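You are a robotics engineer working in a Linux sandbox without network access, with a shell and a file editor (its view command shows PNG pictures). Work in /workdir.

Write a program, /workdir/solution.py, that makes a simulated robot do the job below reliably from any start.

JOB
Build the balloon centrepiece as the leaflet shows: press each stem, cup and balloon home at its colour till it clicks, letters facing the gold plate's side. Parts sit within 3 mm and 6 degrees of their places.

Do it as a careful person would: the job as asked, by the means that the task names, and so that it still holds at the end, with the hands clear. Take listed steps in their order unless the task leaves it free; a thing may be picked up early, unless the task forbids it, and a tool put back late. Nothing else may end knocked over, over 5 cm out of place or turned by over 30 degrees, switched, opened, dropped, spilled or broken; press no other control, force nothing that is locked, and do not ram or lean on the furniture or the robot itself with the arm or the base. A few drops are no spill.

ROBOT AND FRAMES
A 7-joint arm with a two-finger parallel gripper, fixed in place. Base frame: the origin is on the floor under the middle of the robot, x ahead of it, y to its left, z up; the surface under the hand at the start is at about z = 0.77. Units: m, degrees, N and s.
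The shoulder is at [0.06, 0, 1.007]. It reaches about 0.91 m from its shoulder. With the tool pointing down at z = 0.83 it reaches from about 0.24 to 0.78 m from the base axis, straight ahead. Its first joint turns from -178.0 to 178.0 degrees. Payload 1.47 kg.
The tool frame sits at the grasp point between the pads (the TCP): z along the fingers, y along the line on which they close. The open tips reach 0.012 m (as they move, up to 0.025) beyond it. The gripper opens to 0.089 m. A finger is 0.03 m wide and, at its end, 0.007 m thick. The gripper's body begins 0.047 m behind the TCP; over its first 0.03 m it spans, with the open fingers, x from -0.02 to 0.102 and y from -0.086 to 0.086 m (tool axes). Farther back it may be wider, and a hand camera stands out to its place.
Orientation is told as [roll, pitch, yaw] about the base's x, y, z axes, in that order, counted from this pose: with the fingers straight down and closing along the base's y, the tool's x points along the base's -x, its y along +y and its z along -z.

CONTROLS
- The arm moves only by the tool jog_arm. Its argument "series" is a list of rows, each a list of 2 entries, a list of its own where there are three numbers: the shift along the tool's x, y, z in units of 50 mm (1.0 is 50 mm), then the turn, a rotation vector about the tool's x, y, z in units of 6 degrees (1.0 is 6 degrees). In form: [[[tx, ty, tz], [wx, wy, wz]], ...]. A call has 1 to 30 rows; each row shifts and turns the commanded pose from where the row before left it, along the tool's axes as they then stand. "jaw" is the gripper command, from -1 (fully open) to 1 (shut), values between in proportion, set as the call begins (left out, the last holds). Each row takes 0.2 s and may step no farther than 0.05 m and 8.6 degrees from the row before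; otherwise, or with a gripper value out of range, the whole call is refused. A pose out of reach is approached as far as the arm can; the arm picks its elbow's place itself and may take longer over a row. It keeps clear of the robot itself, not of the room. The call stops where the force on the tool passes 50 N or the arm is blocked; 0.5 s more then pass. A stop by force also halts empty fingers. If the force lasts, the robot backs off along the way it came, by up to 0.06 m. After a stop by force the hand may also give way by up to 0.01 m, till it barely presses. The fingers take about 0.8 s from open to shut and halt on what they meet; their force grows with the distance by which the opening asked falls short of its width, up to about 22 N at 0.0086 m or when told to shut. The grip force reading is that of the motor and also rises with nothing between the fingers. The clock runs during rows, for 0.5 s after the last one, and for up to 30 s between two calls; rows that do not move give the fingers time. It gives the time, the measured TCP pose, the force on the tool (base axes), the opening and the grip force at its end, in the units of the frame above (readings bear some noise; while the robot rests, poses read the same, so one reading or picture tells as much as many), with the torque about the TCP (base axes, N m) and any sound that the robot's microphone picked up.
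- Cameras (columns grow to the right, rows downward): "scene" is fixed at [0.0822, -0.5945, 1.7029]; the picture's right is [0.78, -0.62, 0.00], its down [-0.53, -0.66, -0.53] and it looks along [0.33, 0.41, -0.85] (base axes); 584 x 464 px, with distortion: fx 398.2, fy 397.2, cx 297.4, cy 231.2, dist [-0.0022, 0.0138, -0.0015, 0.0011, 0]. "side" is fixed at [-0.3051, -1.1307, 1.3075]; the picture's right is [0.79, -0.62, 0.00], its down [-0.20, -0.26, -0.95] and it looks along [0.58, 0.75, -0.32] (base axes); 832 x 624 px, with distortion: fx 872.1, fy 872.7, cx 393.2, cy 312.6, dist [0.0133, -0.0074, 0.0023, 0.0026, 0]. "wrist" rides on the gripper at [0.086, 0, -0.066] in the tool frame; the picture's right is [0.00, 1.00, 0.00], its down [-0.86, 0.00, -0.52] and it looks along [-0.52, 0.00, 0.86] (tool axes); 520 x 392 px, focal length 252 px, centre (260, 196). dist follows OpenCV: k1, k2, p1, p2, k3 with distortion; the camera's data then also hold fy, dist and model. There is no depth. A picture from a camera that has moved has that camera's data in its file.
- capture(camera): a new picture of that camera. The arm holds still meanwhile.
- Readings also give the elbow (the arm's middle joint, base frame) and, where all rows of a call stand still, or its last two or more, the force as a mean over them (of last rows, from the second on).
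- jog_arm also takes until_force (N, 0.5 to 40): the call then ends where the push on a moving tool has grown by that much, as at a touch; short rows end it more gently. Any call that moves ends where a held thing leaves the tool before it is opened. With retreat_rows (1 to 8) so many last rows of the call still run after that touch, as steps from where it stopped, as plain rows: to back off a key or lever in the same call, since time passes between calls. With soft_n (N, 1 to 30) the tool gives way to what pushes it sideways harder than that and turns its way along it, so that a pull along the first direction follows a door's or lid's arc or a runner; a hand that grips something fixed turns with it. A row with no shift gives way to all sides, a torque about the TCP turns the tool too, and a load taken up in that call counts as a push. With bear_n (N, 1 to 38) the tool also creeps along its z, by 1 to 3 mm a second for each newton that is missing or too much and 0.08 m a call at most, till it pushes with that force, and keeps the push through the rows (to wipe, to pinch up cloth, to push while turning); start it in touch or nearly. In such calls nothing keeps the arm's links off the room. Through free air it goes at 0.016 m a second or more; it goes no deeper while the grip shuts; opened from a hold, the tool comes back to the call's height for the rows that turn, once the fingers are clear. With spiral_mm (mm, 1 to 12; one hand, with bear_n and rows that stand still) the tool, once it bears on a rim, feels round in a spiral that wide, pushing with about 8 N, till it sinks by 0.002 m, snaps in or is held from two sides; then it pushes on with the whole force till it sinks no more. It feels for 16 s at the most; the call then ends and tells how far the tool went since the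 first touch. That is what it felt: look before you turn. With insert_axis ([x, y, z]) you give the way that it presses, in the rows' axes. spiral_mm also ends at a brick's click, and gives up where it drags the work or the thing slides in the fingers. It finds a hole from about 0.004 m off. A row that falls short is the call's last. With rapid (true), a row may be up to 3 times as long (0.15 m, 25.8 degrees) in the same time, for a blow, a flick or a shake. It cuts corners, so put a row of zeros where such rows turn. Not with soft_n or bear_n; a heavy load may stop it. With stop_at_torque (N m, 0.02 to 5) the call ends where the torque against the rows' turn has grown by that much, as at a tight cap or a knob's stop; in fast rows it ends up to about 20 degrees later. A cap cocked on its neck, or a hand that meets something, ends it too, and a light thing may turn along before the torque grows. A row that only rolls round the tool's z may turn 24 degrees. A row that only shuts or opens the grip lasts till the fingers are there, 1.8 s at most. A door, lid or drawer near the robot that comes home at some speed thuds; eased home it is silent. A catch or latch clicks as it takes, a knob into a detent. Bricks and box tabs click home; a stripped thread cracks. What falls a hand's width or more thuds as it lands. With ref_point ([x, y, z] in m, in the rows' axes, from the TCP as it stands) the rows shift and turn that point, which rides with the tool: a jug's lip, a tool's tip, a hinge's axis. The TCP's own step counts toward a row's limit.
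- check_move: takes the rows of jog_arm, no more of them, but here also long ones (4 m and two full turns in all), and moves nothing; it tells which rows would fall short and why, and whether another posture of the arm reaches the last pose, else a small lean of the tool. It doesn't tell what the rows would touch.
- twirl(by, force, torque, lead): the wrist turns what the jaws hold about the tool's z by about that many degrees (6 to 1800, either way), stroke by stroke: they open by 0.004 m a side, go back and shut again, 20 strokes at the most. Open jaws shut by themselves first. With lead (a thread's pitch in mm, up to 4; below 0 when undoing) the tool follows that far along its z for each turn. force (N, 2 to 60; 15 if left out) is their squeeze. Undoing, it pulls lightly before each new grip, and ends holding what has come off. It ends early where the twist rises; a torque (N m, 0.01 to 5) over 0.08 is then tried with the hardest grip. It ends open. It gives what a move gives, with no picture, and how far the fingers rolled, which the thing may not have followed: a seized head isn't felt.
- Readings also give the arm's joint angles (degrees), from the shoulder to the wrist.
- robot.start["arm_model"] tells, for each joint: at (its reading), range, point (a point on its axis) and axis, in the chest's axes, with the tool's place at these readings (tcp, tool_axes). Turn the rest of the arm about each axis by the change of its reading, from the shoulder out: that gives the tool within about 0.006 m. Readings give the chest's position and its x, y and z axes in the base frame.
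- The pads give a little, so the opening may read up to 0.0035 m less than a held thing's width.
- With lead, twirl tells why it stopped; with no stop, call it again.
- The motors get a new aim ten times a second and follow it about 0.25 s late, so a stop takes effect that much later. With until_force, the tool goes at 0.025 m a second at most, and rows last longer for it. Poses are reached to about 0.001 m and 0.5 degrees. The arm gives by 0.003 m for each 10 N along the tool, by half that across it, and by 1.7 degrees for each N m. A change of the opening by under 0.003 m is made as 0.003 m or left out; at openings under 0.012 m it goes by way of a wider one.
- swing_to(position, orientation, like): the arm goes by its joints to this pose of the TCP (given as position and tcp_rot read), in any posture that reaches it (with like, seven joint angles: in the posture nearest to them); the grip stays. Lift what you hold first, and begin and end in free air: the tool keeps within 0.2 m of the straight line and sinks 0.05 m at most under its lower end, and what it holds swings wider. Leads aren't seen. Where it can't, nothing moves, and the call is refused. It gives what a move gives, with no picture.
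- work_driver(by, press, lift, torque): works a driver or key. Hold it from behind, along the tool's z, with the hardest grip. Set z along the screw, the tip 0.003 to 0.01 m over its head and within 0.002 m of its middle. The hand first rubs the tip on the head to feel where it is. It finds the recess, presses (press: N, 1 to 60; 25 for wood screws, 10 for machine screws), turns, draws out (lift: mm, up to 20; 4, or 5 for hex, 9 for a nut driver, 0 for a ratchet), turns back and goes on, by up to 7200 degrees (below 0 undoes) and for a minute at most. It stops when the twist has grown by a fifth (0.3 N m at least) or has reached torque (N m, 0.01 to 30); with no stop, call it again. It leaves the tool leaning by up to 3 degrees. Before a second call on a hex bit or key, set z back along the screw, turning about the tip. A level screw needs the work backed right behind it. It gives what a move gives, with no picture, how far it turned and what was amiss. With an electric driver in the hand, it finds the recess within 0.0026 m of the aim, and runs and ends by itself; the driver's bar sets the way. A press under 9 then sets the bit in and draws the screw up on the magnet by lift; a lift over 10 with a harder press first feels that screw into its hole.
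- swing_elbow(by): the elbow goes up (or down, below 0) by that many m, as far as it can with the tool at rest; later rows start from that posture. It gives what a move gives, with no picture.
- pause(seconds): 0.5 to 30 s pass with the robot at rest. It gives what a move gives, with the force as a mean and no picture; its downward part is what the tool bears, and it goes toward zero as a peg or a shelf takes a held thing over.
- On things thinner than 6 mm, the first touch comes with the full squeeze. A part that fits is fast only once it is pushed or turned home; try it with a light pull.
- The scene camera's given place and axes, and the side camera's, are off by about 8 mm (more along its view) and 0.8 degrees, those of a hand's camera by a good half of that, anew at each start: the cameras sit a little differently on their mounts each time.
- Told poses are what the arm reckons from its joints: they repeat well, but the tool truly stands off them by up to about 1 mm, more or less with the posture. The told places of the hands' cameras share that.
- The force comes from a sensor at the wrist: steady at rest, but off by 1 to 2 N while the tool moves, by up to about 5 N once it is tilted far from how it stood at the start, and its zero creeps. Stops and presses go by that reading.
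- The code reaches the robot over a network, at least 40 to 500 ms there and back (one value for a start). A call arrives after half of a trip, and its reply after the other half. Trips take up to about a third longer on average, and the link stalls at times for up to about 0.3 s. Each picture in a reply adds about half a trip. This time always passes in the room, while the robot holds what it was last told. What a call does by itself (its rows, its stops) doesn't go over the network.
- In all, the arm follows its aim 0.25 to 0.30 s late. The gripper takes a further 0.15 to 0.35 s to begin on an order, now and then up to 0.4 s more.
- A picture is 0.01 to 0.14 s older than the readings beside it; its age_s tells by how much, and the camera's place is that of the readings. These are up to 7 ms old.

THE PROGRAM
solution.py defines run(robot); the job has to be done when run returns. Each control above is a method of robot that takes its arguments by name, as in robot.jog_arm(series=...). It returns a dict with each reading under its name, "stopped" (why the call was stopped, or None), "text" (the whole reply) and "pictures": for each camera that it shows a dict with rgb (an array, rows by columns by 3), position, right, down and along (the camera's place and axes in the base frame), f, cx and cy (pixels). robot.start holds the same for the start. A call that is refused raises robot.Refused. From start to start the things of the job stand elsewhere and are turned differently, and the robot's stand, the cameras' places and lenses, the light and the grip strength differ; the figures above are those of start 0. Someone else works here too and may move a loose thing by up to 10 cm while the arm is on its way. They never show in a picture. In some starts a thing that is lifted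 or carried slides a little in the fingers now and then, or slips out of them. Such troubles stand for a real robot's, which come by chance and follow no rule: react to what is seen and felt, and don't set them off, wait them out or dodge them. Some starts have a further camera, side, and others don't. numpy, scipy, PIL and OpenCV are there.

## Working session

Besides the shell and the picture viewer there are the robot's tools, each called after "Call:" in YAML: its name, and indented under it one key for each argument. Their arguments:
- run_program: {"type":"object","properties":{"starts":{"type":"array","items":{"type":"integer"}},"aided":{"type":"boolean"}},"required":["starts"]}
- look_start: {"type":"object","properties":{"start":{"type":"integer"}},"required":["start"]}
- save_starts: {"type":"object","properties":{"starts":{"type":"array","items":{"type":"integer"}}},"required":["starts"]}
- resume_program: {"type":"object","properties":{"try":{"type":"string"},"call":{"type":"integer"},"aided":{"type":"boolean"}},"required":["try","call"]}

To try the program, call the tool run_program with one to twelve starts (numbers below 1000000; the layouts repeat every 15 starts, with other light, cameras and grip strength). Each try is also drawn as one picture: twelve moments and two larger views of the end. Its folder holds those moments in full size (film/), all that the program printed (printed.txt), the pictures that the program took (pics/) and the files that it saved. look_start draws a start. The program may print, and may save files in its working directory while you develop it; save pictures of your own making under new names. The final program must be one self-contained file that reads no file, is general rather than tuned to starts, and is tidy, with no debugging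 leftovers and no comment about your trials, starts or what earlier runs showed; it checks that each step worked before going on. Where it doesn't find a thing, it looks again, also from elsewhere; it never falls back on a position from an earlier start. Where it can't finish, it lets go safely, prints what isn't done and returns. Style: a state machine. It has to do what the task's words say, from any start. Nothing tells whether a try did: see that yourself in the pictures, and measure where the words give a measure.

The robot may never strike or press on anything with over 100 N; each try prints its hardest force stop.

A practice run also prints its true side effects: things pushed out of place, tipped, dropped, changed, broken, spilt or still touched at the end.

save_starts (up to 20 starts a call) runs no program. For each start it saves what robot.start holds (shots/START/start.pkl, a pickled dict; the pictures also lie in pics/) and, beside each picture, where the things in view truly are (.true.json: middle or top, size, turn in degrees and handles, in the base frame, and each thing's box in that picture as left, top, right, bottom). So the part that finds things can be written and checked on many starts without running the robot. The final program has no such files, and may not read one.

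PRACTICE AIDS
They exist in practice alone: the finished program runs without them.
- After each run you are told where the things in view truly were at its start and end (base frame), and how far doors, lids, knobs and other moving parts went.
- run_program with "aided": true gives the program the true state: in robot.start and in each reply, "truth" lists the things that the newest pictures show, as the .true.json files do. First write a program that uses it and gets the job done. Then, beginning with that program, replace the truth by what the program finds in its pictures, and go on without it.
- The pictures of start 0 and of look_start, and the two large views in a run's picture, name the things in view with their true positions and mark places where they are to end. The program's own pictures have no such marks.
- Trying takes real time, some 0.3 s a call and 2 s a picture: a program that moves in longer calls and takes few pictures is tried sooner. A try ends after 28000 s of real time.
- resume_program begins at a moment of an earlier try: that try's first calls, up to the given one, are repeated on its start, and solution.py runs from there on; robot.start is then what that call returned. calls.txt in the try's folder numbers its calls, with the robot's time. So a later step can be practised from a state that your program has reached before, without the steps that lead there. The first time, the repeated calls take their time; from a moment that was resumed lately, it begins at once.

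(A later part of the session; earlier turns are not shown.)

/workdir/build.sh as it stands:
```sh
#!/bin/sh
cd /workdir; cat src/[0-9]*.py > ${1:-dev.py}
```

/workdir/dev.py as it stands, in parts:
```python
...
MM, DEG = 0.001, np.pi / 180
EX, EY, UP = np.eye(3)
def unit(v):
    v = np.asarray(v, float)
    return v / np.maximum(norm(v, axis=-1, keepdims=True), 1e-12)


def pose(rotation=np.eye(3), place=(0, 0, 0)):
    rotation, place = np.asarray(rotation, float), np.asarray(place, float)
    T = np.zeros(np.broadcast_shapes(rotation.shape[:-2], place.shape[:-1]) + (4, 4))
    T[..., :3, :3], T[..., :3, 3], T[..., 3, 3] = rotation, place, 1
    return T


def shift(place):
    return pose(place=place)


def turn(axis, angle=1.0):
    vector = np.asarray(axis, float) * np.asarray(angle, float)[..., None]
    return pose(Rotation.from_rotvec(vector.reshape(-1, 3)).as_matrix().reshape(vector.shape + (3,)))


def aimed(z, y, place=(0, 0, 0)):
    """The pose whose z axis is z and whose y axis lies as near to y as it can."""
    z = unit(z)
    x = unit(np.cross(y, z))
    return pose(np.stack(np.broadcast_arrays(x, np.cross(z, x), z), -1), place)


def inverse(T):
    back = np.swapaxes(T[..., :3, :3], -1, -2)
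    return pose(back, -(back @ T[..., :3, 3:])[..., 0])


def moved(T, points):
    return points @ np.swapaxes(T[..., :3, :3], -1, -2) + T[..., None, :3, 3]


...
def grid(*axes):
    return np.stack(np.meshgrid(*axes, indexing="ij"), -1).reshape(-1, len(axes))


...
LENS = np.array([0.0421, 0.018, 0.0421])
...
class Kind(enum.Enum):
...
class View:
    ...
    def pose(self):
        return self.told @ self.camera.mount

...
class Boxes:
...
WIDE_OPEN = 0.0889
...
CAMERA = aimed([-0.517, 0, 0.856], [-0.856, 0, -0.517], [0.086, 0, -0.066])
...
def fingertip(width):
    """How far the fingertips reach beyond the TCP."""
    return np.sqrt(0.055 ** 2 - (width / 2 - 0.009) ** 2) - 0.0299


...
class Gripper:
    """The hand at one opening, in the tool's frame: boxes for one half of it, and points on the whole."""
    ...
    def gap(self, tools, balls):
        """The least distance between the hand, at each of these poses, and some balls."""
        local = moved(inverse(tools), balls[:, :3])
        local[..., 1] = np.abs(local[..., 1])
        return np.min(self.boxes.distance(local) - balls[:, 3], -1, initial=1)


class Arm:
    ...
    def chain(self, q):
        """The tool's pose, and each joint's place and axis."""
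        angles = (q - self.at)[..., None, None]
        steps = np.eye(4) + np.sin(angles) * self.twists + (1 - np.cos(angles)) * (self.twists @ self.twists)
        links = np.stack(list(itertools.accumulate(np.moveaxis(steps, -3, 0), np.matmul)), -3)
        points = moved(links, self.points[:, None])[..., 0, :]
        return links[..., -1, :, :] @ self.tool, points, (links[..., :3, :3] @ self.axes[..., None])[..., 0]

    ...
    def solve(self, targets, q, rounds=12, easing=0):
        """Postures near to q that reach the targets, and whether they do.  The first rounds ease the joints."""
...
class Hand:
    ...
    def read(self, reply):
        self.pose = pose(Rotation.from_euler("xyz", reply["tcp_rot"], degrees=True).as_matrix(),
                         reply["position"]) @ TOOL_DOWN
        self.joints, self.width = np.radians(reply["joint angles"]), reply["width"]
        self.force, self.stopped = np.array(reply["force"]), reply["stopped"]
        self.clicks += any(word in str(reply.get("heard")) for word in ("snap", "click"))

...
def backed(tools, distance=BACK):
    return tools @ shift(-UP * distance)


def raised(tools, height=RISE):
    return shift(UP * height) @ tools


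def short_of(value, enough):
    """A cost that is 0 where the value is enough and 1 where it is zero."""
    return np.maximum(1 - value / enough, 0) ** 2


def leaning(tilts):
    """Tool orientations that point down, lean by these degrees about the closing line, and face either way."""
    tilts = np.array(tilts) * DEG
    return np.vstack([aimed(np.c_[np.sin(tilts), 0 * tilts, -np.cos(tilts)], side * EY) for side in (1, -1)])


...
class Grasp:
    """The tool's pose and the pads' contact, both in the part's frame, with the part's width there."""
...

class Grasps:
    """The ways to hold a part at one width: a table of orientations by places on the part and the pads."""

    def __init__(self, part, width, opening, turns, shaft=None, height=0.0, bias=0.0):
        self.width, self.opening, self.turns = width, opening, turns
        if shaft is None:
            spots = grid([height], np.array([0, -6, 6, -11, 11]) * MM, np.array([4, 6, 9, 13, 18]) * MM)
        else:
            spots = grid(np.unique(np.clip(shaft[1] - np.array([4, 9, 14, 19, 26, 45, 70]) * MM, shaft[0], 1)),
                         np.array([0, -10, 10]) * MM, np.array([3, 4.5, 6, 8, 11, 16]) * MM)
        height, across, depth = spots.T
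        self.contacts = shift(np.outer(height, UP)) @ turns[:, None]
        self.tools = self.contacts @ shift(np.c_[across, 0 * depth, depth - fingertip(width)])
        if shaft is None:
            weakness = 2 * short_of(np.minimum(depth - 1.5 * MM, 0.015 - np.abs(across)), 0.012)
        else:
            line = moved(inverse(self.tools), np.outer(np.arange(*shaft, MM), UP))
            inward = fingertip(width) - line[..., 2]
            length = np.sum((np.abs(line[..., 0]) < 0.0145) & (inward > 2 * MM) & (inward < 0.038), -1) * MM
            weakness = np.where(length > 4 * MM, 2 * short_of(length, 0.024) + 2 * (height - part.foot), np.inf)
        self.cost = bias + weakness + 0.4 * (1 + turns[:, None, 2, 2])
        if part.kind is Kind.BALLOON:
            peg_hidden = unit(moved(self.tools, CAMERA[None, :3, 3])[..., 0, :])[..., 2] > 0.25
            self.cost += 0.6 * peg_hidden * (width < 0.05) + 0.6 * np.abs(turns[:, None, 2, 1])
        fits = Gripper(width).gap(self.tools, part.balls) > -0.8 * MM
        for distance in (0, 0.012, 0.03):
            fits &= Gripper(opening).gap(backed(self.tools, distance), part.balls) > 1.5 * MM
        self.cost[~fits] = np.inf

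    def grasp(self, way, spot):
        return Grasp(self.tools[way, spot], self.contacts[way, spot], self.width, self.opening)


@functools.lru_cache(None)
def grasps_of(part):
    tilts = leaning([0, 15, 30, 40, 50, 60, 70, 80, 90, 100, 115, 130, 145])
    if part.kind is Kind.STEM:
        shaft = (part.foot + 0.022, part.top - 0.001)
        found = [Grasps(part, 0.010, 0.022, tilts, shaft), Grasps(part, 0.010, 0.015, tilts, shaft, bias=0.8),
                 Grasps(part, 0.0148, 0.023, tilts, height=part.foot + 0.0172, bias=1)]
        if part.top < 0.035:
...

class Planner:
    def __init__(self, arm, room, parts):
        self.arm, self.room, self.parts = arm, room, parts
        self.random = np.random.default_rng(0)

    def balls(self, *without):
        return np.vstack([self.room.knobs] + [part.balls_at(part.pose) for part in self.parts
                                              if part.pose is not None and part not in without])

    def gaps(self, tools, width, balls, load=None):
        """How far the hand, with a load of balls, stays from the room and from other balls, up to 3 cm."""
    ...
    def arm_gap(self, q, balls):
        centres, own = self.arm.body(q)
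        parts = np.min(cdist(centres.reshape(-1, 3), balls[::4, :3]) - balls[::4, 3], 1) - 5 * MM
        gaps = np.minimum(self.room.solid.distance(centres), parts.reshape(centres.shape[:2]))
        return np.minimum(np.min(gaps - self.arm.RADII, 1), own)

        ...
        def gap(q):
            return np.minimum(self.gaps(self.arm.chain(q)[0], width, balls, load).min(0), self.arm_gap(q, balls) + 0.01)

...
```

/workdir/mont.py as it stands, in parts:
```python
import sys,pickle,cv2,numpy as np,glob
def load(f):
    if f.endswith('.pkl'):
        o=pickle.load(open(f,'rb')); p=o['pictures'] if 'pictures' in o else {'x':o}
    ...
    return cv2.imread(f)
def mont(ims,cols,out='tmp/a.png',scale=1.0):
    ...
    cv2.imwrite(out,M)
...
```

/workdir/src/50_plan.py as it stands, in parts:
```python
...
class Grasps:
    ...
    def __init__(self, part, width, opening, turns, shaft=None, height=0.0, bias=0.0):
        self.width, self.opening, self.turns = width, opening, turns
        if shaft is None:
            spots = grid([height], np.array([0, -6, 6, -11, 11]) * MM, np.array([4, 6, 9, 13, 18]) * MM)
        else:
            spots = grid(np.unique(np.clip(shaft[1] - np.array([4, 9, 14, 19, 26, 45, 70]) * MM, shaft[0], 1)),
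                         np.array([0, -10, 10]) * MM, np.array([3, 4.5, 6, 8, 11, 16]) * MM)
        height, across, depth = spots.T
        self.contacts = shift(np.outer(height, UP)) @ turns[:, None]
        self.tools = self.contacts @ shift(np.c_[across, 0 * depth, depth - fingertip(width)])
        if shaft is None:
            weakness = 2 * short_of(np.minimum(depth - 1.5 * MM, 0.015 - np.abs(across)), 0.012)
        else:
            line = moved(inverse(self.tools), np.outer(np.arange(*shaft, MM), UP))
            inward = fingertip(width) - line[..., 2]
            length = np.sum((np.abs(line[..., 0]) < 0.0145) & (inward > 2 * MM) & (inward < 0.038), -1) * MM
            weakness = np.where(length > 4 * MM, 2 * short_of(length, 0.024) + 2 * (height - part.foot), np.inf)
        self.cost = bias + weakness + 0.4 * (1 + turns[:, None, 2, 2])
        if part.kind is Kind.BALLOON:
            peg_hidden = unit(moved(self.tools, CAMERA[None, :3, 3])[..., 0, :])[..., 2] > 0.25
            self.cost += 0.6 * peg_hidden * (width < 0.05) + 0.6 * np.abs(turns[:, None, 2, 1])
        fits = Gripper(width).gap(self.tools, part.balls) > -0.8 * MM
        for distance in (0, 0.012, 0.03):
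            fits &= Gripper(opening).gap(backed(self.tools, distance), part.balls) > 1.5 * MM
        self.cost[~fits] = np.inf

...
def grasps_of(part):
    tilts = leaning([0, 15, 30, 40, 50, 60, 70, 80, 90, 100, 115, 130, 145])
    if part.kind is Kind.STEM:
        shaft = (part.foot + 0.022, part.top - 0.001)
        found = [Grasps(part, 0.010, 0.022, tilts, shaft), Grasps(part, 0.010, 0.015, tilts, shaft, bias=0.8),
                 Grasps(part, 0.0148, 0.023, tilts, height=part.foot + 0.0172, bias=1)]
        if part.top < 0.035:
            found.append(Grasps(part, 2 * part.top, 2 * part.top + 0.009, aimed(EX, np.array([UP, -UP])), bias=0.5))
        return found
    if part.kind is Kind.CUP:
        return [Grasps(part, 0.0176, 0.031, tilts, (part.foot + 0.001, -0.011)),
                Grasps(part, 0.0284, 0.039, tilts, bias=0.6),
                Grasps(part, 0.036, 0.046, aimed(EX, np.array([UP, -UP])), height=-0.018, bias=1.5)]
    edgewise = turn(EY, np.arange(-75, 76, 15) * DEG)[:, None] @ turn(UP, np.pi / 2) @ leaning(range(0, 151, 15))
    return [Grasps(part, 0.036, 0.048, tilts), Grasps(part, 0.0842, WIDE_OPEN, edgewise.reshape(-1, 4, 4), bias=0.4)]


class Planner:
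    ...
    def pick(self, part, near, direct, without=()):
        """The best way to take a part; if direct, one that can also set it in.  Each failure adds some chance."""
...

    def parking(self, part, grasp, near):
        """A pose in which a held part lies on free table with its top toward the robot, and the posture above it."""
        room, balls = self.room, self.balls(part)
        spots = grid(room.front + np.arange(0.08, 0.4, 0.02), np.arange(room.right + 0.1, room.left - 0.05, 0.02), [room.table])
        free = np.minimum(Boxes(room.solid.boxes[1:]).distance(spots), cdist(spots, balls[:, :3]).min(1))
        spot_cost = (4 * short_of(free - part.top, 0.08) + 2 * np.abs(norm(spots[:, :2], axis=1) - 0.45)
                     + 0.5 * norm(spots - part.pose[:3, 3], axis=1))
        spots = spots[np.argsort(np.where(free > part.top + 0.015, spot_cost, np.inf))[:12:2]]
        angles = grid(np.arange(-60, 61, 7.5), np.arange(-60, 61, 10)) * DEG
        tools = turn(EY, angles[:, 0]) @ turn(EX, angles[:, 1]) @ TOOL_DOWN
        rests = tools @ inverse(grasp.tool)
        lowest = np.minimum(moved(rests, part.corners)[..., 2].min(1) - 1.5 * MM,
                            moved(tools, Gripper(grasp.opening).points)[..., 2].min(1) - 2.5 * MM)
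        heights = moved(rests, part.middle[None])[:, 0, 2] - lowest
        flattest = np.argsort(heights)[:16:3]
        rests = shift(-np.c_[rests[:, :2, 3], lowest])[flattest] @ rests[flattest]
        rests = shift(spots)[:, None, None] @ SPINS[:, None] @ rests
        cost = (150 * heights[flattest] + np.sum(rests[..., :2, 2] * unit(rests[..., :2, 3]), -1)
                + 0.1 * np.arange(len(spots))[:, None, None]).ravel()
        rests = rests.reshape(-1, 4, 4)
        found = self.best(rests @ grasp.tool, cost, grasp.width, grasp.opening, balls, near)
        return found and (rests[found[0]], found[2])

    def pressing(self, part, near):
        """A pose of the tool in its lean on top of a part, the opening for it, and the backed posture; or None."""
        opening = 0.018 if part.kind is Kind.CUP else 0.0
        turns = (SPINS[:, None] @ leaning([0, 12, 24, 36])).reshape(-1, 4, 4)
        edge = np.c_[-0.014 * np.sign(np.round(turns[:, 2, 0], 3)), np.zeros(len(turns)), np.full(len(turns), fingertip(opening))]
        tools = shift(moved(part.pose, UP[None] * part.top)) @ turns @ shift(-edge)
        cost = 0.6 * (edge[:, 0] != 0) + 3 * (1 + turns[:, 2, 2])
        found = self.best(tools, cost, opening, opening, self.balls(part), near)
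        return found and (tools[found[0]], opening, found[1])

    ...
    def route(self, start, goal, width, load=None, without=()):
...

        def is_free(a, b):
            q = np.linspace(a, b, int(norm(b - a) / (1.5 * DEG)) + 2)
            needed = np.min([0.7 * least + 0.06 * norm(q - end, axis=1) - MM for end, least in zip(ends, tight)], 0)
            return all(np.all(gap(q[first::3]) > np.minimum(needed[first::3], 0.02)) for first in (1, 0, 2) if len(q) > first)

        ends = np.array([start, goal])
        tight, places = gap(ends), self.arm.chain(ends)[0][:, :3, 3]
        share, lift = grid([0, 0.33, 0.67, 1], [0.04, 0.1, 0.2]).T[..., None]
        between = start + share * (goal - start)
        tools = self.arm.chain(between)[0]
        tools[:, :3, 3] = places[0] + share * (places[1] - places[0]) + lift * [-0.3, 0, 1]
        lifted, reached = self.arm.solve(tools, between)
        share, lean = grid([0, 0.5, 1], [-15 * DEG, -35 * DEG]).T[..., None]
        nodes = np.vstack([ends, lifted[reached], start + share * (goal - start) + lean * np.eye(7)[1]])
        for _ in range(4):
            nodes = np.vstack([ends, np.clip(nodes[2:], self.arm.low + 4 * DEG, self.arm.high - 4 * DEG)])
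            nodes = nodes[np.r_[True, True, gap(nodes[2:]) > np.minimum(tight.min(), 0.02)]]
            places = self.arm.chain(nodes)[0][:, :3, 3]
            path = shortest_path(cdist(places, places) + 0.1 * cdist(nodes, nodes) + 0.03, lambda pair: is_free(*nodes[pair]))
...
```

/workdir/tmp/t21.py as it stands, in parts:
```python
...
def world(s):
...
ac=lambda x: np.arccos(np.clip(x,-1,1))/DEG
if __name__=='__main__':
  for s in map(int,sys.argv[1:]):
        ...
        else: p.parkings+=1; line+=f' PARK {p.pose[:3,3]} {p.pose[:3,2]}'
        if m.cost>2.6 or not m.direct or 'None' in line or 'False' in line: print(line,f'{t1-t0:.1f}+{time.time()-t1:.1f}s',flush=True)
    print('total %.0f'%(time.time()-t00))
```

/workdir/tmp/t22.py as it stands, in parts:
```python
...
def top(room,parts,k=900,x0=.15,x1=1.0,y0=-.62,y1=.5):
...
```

```bash
cd /workdir && python3 - <<'E'
p='/workdir/src/50_plan.py'; s=open(p).read()
s=s.replace('''        share, lift = grid([0, 0.33, 0.67, 1], [0.04, 0.1, 0.2]).T[..., None]''','''        share, lift = grid([0, 0.33, 0.67, 1], [0.04, 0.1, 0.2]).T[..., None]''')
s=s.replace("+ lift * [-0.3, 0, 1]","+ lift * UP\n        tools[:, 0, 3] -= lift[:, 0] * np.clip(2 * (tools[:, 0, 3] - 0.55), 0, 0.6)")
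s=s.replace("np.array([4, 6, 9, 13, 18]) * MM)","np.array([4, 5.5, 7, 9, 13, 18]) * MM)")
s=s.replace("    if part.kind is Kind.STEM:\n        shaft","    endwise = (turn(EY, np.array([-6, 0, 6]) * DEG)[:, None] @ aimed(EX, np.array([UP, -UP]))).reshape(-1, 4, 4)\n    if part.kind is Kind.STEM:\n        shaft")
s=s.replace("0.009, aimed(EX, np.array([UP, -UP])), bias","0.009, endwise, bias").replace("0.046, aimed(EX, np.array([UP, -UP])), height","0.046, endwise, height")
open(p,'w').write(s)
E
./build.sh; export OMP_NUM_THREADS=1; python3 tmp/t21.py 4 8 > tmp/o1.txt 2>&1 & python3 tmp/t21.py 2 10 > tmp/o2.txt 2>&1; wait; cat tmp/o1.txt tmp/o2.txt; cat > tmp/t24.py <<'E'
import sys; sys.path.insert(0,'/workdir'); sys.path.insert(0,'/workdir/tmp')
from t22 import *
import mont
ims=[]
for s in (1,2,4,8):
    arm,room,parts=world(s); c=room.racks[0][:3,3]; ims.append(top(room,parts,k=2000,x0=c[0]-.12,x1=c[0]+.12,y0=c[1]-.14,y1=c[1]+.14))
mont.mont(ims,2)
E
python3 tmp/t24.py
```

```text
start 4 [ 0.61 -0.11]
S4 tilt  95 c4.2 w55 phi96 psi-84 pick1 cam- r1:2 r2:4 PARK [ 0.46 -0.01  0.78] [-0.99 -0.03 -0.1 ] 1.4+0.7s
S4 tilt  96 c2.9 w10 phi80 psi0 pick16 cam+ r1:2 r2:3 press0 r3:3 0.4+0.4s
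B3 tilt 159 c1.6 w84 phi104 psi-15 pick59 cam- r1:3 r2:None press0 r3:5 yaw0 tw:True 1.8+4.3s
B1 tilt 100 c3.6 w84 phi64 psi60 pick62 cam- r1:2 r2:4 press0 r3:3 yaw15 tw:True 0.5+1.5s
B2 tilt 102 c3.4 w84 phi133 psi15 pick33 cam+ r1:2 r2:4 PARK [ 0.44 -0.11  0.79] [-0.69 -0.68 -0.25] 0.9+1.5s
total 34
start 8 [ 0.43 -0.02]
S4 tilt  94 c4.2 w10 phi70 psi0 pick24 cam+ r1:2 r2:3 press0 r3:2 2.7+0.4s
FAIL ['pink stem']
B1 tilt  95 c1.4 w84 phi64 psi-30 pick37 cam- r1:2 r2:None press0 r3:3 yaw-60 tw:True 2.4+6.2s
B2 tilt  91 c4.0 w84 phi64 psi60 pick60 cam- r1:3 r2:5 PARK [0.29 0.08 0.79] [-1.  0.  0.] 1.0+3.8s
B2 tilt  90 c3.0 w84 phi41 psi30 pick60 cam- r1:2 r2:4 press0 r3:2 yaw-45 tw:True 1.1+1.4s
total 38
start 2 [0.66 0.02]
S0 tilt  98 c4.5 w55 phi96 psi84 pick2 cam- r1:3 r2:3 PARK [0.49 0.11 0.78] [-0.95 -0.28 -0.1 ] 1.1+0.7s
S0 tilt  96 c3.0 w10 phi60 psi0 pick36 cam- r1:2 r2:4 press0 r3:2 0.4+0.2s
B4 tilt 101 c2.6 w36 phi115 psi0 pick16 cam- r1:3 r2:3 PARK [ 0.49 -0.03  0.8 ] [-0.95 -0.17 -0.27] 1.0+0.9s
B2 tilt  91 c4.6 w84 phi128 psi45 pick58 cam+ r1:3 r2:5 PARK [ 0.49 -0.07  0.79] [-0.71 -0.71 -0.  ] 0.9+1.5s
total 31
start 10 [ 0.51 -0.11]
B1 tilt 103 c1.7 w84 phi104 psi15 pick2 cam- r1:2 r2:None press0 r3:3 yaw0 tw:True 1.0+7.8s
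B3 tilt 122 c2.2 w84 phi104 psi-15 pick21 cam- r1:3 r2:None press0 r3:3 yaw0 tw:True 1.9+4.4s
total 37
```

View /workdir/tmp/a.png

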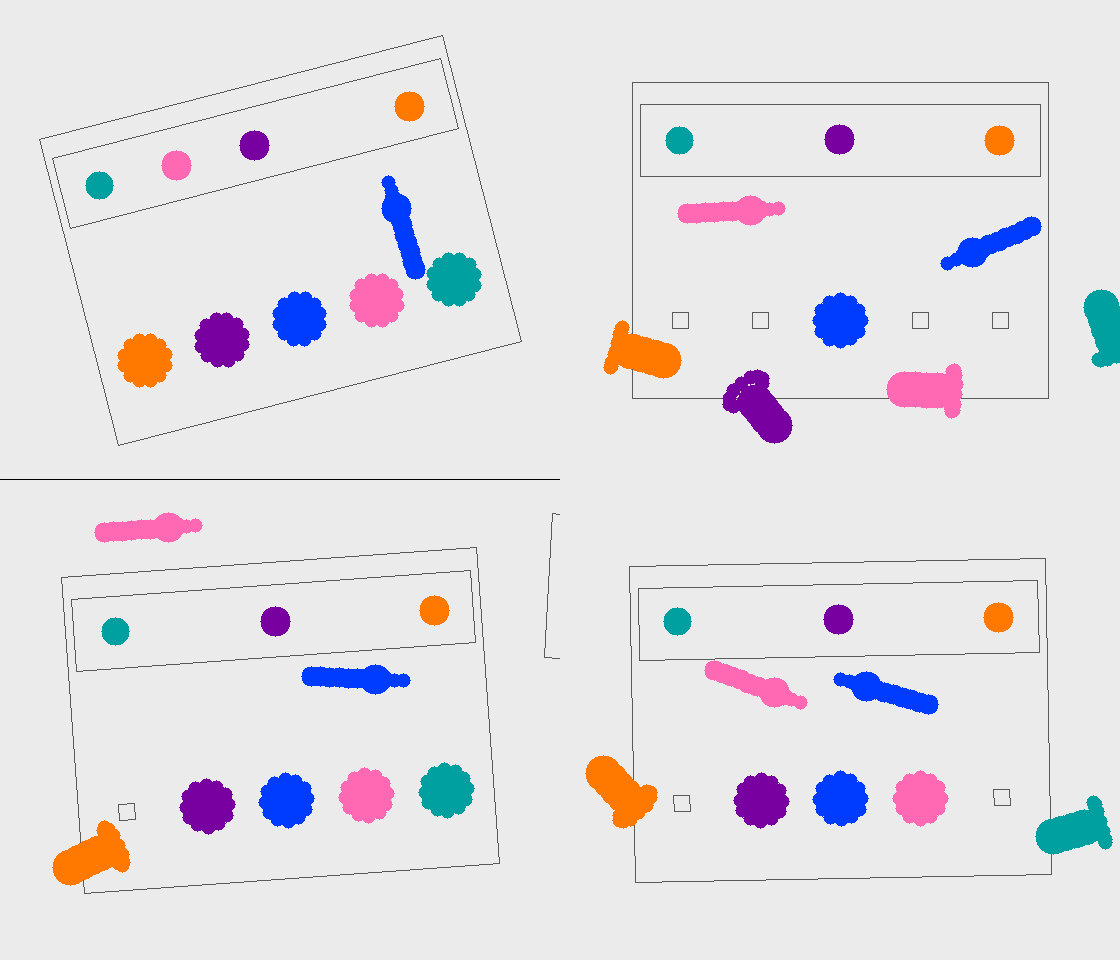

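```bash
cd /workdir && python3 - <<'E'
p='/workdir/src/50_plan.py'; s=open(p).read()
a=s.index("class Grasps:"); b=s.index("class Planner:")
s=s[:a]+'''class Grasps:
    """The ways to hold a part at one width: a table of orientations by places on the part and the pads.

    The pads either lie along a shaft (two heights on the part), or pinch it at one height, or at its two ends.
    """

    def __init__(self, part, width, opening, turns, bias=0.0, shaft=None, pinch=(0.0,)):
        self.width, self.opening, self.turns = width, opening, turns
        if shaft is None:
            spots = grid([np.mean(pinch) / MM], [0, -6, 6, -11, 11], [4, 5.5, 7, 9, 13, 18]) * MM
        else:
            heights = np.maximum(shaft[1] / MM - np.array([4, 9, 14, 19, 26, 45, 70]), shaft[0] / MM)
            spots = grid(np.unique(heights), [0, -10, 10], [3, 4.5, 6, 8, 11, 16]) * MM
        height, across, depth = spots.T
        self.contacts = shift(np.outer(height, UP)) @ turns[:, None]
        self.tools = self.contacts @ shift(np.c_[across, 0 * depth, depth - fingertip(width)])
        touched = moved(inverse(self.tools), np.outer(pinch if shaft is None else np.arange(*shaft, MM), UP))
        inward = fingertip(width) - touched[..., 2]
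        margins = np.min([0.015 - np.abs(touched[..., 0]), inward - 1.5 * MM, 0.039 - inward], 0)
        if shaft is None:
            weakness = np.where(margins.min(-1) > 1.5 * MM, 2 * short_of(margins.min(-1), 0.012), np.inf)
        else:
            length = np.sum(margins > 0.5 * MM, -1) * MM
            weakness = np.where(length > 4 * MM, 2 * short_of(length, 0.024) + 2 * (height - part.foot), np.inf)
        self.cost = bias + weakness + 0.4 * (1 + turns[:, None, 2, 2]) + 0.6 * np.abs(turns[:, None, 2, 1])
        if part.kind is Kind.BALLOON and width < LENS[0]:
            peg_hidden = unit((self.tools @ CAMERA)[..., :3, 3])[..., 2] > 0.25
            self.cost += 0.6 * peg_hidden
        fits = Gripper(width).gap(self.tools, part.balls) > -0.8 * MM
        for distance in (0, 0.012, 0.03):
            fits &= Gripper(opening).gap(backed(self.tools, distance), part.balls) > 1.5 * MM
        self.cost[~fits] = np.inf

    def grasp(self, way, spot):
        return Grasp(self.tools[way, spot], self.contacts[way, spot], self.width, self.opening)


@functools.lru_cache(None)
def grasps_of(part):
    foot, top = part.foot, part.top
    tilts = leaning([0, 15, 30, 40, 50, 60, 70, 80, 90, 100, 115, 130, 145])
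    skews = grid([-6, 0, 6], [0], [-20, -10, 0, 10, 20]) * DEG
    endwise = (aimed(EX, np.array([UP, -UP]))[:, None] @ turn(skews)).reshape(-1, 4, 4)
    if part.kind is Kind.STEM:
        shaft = (foot + 0.022, top - 0.001)
        found = [Grasps(part, 0.010, 0.022, tilts, 0, shaft), Grasps(part, 0.010, 0.015, tilts, 0.8, shaft),
                 Grasps(part, 0.0148, 0.023, tilts, 1, pinch=[foot + 0.0172]),
                 Grasps(part, 0.0072, 0.017, tilts, 1, (foot + 0.001, foot + 0.013))]
        if top - foot < 0.07:
            found.append(Grasps(part, 0.055, 0.064, endwise, 0.2, pinch=[foot, top]))
        return found
    if part.kind is Kind.CUP:
        return [Grasps(part, 0.0176, 0.031, tilts, 0, (foot + 0.001, -0.011)), Grasps(part, 0.0284, 0.039, tilts, 0.6),
                Grasps(part, 0.036, 0.046, endwise, 1, pinch=[foot, top])]
    edgewise = turn(EY, np.arange(-75, 76, 15) * DEG)[:, None] @ turn(UP, np.pi / 2) @ leaning(range(0, 151, 15))
    return [Grasps(part, 0.036, 0.048, tilts), Grasps(part, 0.0842, WIDE_OPEN, edgewise.reshape(-1, 4, 4), 0.4)]


'''+s[b:]
open(p,'w').write(s)
E
./build.sh; cat > tmp/t24.py <<'E'
import sys; sys.path.insert(0,'/workdir'); sys.path.insert(0,'/workdir/tmp')
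from t21 import *
import dev
orig=Planner.route; sp=dev.shortest_path; log=[]
def sp2(L,f):
    def g(pair):
        r=f(pair); log.append((*pair,int(r))); return r
    log.clear(); r=sp(L,g)
    if r is None and len(L)<24: print('n',len(L),'free',[l[:2] for l in log if l[2]],'to goal tried',[l[0] for l in log if l[1]==1])
    return r
dev.shortest_path=sp2
def route(self,a,b,w,load=None,without=()):
    r=orig(self,a,b,w,load,without)
    if r is None:
        B=self.balls(*without); T=self.arm.chain(b)[0]; TT=np.array([raised(T,h) for h in np.arange(0,.1,.01)]); q,ok=self.arm.solve(TT,np.tile(b,(10,1)))
        print('NOROUTE',np.degrees(b).round(),self.gaps(TT,w,B,load)*1e3,self.arm_gap(q,B)*1e3,norm(q-b,axis=1),ok)
    return r
Planner.route=route
sys.argv=['',8,10]; __name__='__main__'; src=open('/workdir/tmp/t21.py').read(); exec(src[src.index("if __name__"):].replace("m.cost>2.6 or ",""))
E
python3 tmp/t24.py
```

```text
start 8 [ 0.43 -0.02]
C4 tilt   1 c3.6 w28 phi0 psi0 pick1 cam- r1:3 r2:4 PARK [0.31 0.1  0.8 ] [-0.73  0.48  0.49] 3.3+0.8s
S0 tilt  95 c4.4 w7 phi100 psi0 pick5 cam+ r1:4 r2:3 PARK [ 0.29 -0.02  0.78] [-0.87  0.5  -0.04] 2.0+0.9s
S0 tilt  93 c5.9 w10 phi100 psi0 pick7 cam- r1:4 r2:4 PARK [0.31 0.   0.78] [-0.97 -0.26 -0.04] 0.8+0.7s
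S0 tilt  92 c8.6 w10 phi100 psi0 pick7 cam- r1:2 r2:2 PARK [0.31 0.   0.78] [-0.97 -0.26 -0.04] 1.0+0.6s
S0 tilt  92 c11.6 w10 phi100 psi0 pick7 cam- r1:2 r2:2 PARK [0.31 0.   0.78] [-0.97 -0.26 -0.04] 0.9+0.6s
S0 tilt  92 c14.6 w10 phi100 psi0 pick7 cam- r1:2 r2:2 PARK [0.31 0.   0.78] [-0.97 -0.26 -0.04] 0.9+0.6s
S0 tilt  92 c17.6 w10 phi100 psi0 pick7 cam- r1:2 r2:2 PARK [0.31 0.   0.78] [-0.97 -0.26 -0.04] 0.8+0.6s
S0 tilt  92 c20.6 w10 phi100 psi0 pick7 cam- r1:2 r2:2 PARK [0.31 0.   0.78] [-0.97 -0.26 -0.04] 0.8+0.6s
n 19 free [(0, 5), (0, 15), (0, 8), (0, 6), (0, 2), (15, 17), (8, 11), (0, 9), (0, 12), (0, 13), (0, 18), (0, 16), (0, 3), (0, 7), (0, 14), (0, 4)] to goal tried [0, 5, 15, 8, 6, 2, 17, 11, 9, 12, 13, 18, 16, 3, 7, 14, 4]
n 19 free [(0, 5), (0, 2), (0, 6), (0, 15), (0, 3), (0, 13), (0, 7), (0, 9), (0, 4), (0, 16), (7, 17), (9, 11), (0, 14), (0, 18), (0, 12)] to goal tried [0, 5, 2, 6, 15, 3, 13, 7, 9, 4, 16, 17, 11, 14, 18, 12]
NOROUTE [ -8. -41.  -1. 166.  89.  43.  31.] [[30.   30.   30.   30.   30.   30.   30.   30.   30.   30.  ]
 [ 7.26  7.04  6.35  7.51 10.69 15.67 21.33 28.39 30.   30.  ]] [38.88 41.31 44.17 47.47 51.17 55.27 59.73 64.54 69.67 75.1 ] [0.   0.07 0.13 0.19 0.25 0.31 0.36 0.42 0.47 0.52] [ True  True  True  True  True  True  True  True  True  True]
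B1 tilt  95 c1.4 w84 phi64 psi-30 pick37 cam- r1:2 r2:None press0 r3:3 yaw-60 tw:True 2.3+5.5s
B2 tilt  91 c4.0 w84 phi64 psi60 pick60 cam- r1:3 r2:6 PARK [0.59 0.4  0.79] [-0.87 -0.5   0.  ] 0.9+1.4s
total 52
start 10 [ 0.51 -0.11]
n 16 free [(0, 2), (0, 12), (0, 3), (2, 4), (0, 10), (12, 6), (4, 5), (2, 8), (12, 14), (0, 13), (0, 9), (0, 15), (0, 11)] to goal tried [0, 2, 12, 3, 4, 10, 6, 5, 8, 14, 13, 9, 15, 11]
NOROUTE [   7.   -6.    1.  166. -156.   86.    7.] [[30.   30.   30.   30.   30.   30.   30.   30.   30.   30.  ]
 [12.45 11.14  9.89 11.09 12.74 16.5  20.72 26.73 30.   30.  ]] [66.77 66.81 67.28 68.17 69.48 71.19 73.3  75.79 78.65 81.85] [0.   0.07 0.13 0.19 0.25 0.32 0.37 0.43 0.48 0.54] [ True  True  True  True  True  True  True  True  True  True]
B1 tilt 103 c1.7 w84 phi104 psi15 pick2 cam- r1:2 r2:None press0 r3:3 yaw0 tw:True 0.8+6.8s
n 16 free [(0, 2), (0, 3), (2, 5), (0, 11), (5, 7), (0, 4), (0, 6), (3, 13), (5, 9), (3, 8), (13, 14), (0, 12), (11, 10), (5, 15)] to goal tried [0, 2, 3, 5, 11, 7, 4, 6, 13, 9, 8, 14, 12, 10, 15]
total 36
```

```bash
cd /workdir && python3 - <<'E'
p='/workdir/src/50_plan.py'; s=open(p).read()
s=s.replace("0.7 * least + 0.06 * norm(q - end, axis=1) - MM","0.6 * least + 0.02 * norm(q - end, axis=1) - MM")
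a=s.index("    def parking("); b=s.index("    def pressing(")
s=s[:a]+'''    def free_spots(self, part):
        """A few places on the table, well apart, where there is room for a part."""
        room = self.room
        spots = grid(room.front + np.arange(0.08, 0.45, 0.02), np.arange(room.right + 0.1, room.left, 0.02), [room.table])
        free = np.minimum(Boxes(room.solid.boxes[1:]).distance(spots), cdist(spots, self.balls(part)[:, :3]).min(1))
        cost = (4 * short_of(free - part.top, 0.08) + 2 * np.abs(norm(spots[:, :2], axis=1) - 0.45)
                + 0.5 * norm(spots - part.pose[:3, 3], axis=1) + short_of(spots[:, 0] - room.front, 0.16))
        cost[free < part.top + 0.015] = np.inf
        for _ in range(4):
            if np.isfinite(cost.min()):
                spot = spots[cost.argmin()]
                cost[norm(spots - spot, axis=1) < 0.09] = np.inf
                yield spot

    def parking(self, part, grasp, near):
        """A pose on free table from which a held part can best be taken anew, and the posture above it; or None."""
        angles = grid(np.arange(-60, 61, 5), np.arange(-60, 61, 10)) * DEG
        tools = turn(EY, angles[:, 0]) @ turn(EX, angles[:, 1]) @ TOOL_DOWN
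        rests = tools @ inverse(grasp.tool)
        lowest = np.minimum(moved(rests, part.corners)[..., 2].min(1) - MM,
                            moved(tools, Gripper(grasp.opening).points)[..., 2].min(1) - 2.5 * MM)
        heights = moved(rests, part.middle[None])[:, 0, 2] - lowest
        flattest = np.argsort(heights)[:24:4]
        headings = np.arctan2(rests[flattest, 1, 2], rests[flattest, 0, 2])
        rests = turn(UP, -headings) @ shift(-np.c_[rests[:, :2, 3], lowest])[flattest] @ rests[flattest]
        held, balls, best = part.pose, self.balls(part), (np.inf, None)
        for rank, (spot, aside) in enumerate(itertools.product(self.free_spots(part), (0, 70, -70))):
            heading = np.arctan2(spot[1], spot[0]) + np.pi + (aside + np.array([0, 20, -20])) * DEG
            poses = (shift(spot) @ turn(UP, heading)[:, None] @ rests).reshape(-1, 4, 4)
            found = self.best(poses @ grasp.tool, np.tile(150 * heights[flattest], 3), grasp.width, grasp.opening, balls, near)
            if found:
                part.pose = poses[found[0]]
                cost = min(self.pick(part, near, True).cost, 9) + 150 * heights[flattest[found[0] % len(flattest)]]
                best = min(best, (cost - 150 * heights.min(), (part.pose, found[2])), key=lambda choice: choice[0])
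                part.pose = held
            if best[0] < 1.8 + 0.3 * rank:
                break
        return best[1]

'''+s[b:]
open(p,'w').write(s)
E
./build.sh; export OMP_NUM_THREADS=1; python3 tmp/t21.py 1 4 6 8 > tmp/o1.txt 2>&1 & python3 tmp/t21.py 2 10 12 14 > tmp/o2.txt 2>&1; wait; cat tmp/o1.txt tmp/o2.txt
```

```text
start 1 [ 0.45 -0.12]
S4 tilt  94 c4.4 w15 phi90 psi0 pick4 cam- r1:2 r2:3 PARK [0.35 0.43 0.78] [-0.64 -0.77 -0.09] 1.8+0.7s
B3 tilt  88 c2.6 w84 phi64 psi-30 pick48 cam- r1:3 r2:4 press0 r3:2 yaw-0 tw:True 3.5+1.1s
B1 tilt  98 c2.9 w84 phi105 psi0 pick7 cam+ r1:2 r2:3 PARK [ 0.31 -0.21  0.79] [-0.97  0.25 -0.  ] 0.9+1.2s
B2 tilt  90 c4.4 w84 phi111 psi-45 pick31 cam- r1:3 r2:3 PARK [ 0.31 -0.21  0.79] [-0.81 -0.58  0.  ] 0.8+3.2s
total 38
start 4 [ 0.61 -0.11]
FAIL ['blue stem']
B1 tilt 100 c3.6 w84 phi64 psi60 pick62 cam- r1:2 r2:3 press0 r3:3 yaw15 tw:True 0.5+1.1s
B2 tilt 102 c3.4 w84 phi133 psi15 pick33 cam+ r1:2 r2:5 PARK [ 0.46 -0.01  0.79] [-0.37 -0.91 -0.17] 0.8+2.5s
total 29
start 6 [ 0.64 -0.09]
B1 tilt 100 c2.7 w84 phi105 psi0 pick6 cam- r1:2 r2:4 press0 r3:3 yaw0 tw:True 1.2+1.2s
B2 tilt  93 c3.4 w84 phi135 psi0 pick42 cam+ r1:3 r2:5 PARK [ 0.48 -0.11  0.79] [-0.22 -0.98  0.  ] 0.7+1.7s
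total 27
start 8 [ 0.43 -0.02]
S4 tilt  94 c4.2 w10 phi70 psi0 pick24 cam+ r1:2 r2:3 press0 r3:2 3.7+0.3s
C4 tilt   1 c3.6 w28 phi0 psi0 pick1 cam- r1:3 r2:4 PARK [0.33 0.1  0.8 ] [-0.04 -0.75  0.66] 2.6+0.8s
S0 tilt  95 c4.4 w7 phi100 psi0 pick5 cam+ r1:3 r2:2 PARK [0.59 0.38 0.78] [-0.6  -0.78 -0.17] 1.6+0.9s
B2 tilt  91 c4.0 w84 phi64 psi60 pick60 cam- r1:3 r2:4 PARK [ 0.65 -0.38  0.79] [-0.96  0.17  0.23] 0.9+1.6s
total 36
start 2 [0.66 0.02]
FAIL ['pink stem']
B4 tilt 101 c2.6 w36 phi115 psi0 pick16 cam- r1:3 r2:3 PARK [ 0.51 -0.07  0.8 ] [-0.94 -0.2  -0.27] 0.9+1.0s
B2 tilt  91 c4.6 w84 phi128 psi45 pick58 cam+ r1:3 r2:4 PARK [ 0.51 -0.07  0.79] [-0.47 -0.88 -0.  ] 0.8+1.8s
total 30
start 10 [ 0.51 -0.11]
total 27
start 12 [0.49 0.09]
total 26
start 14 [0.56 0.02]
total 27
```

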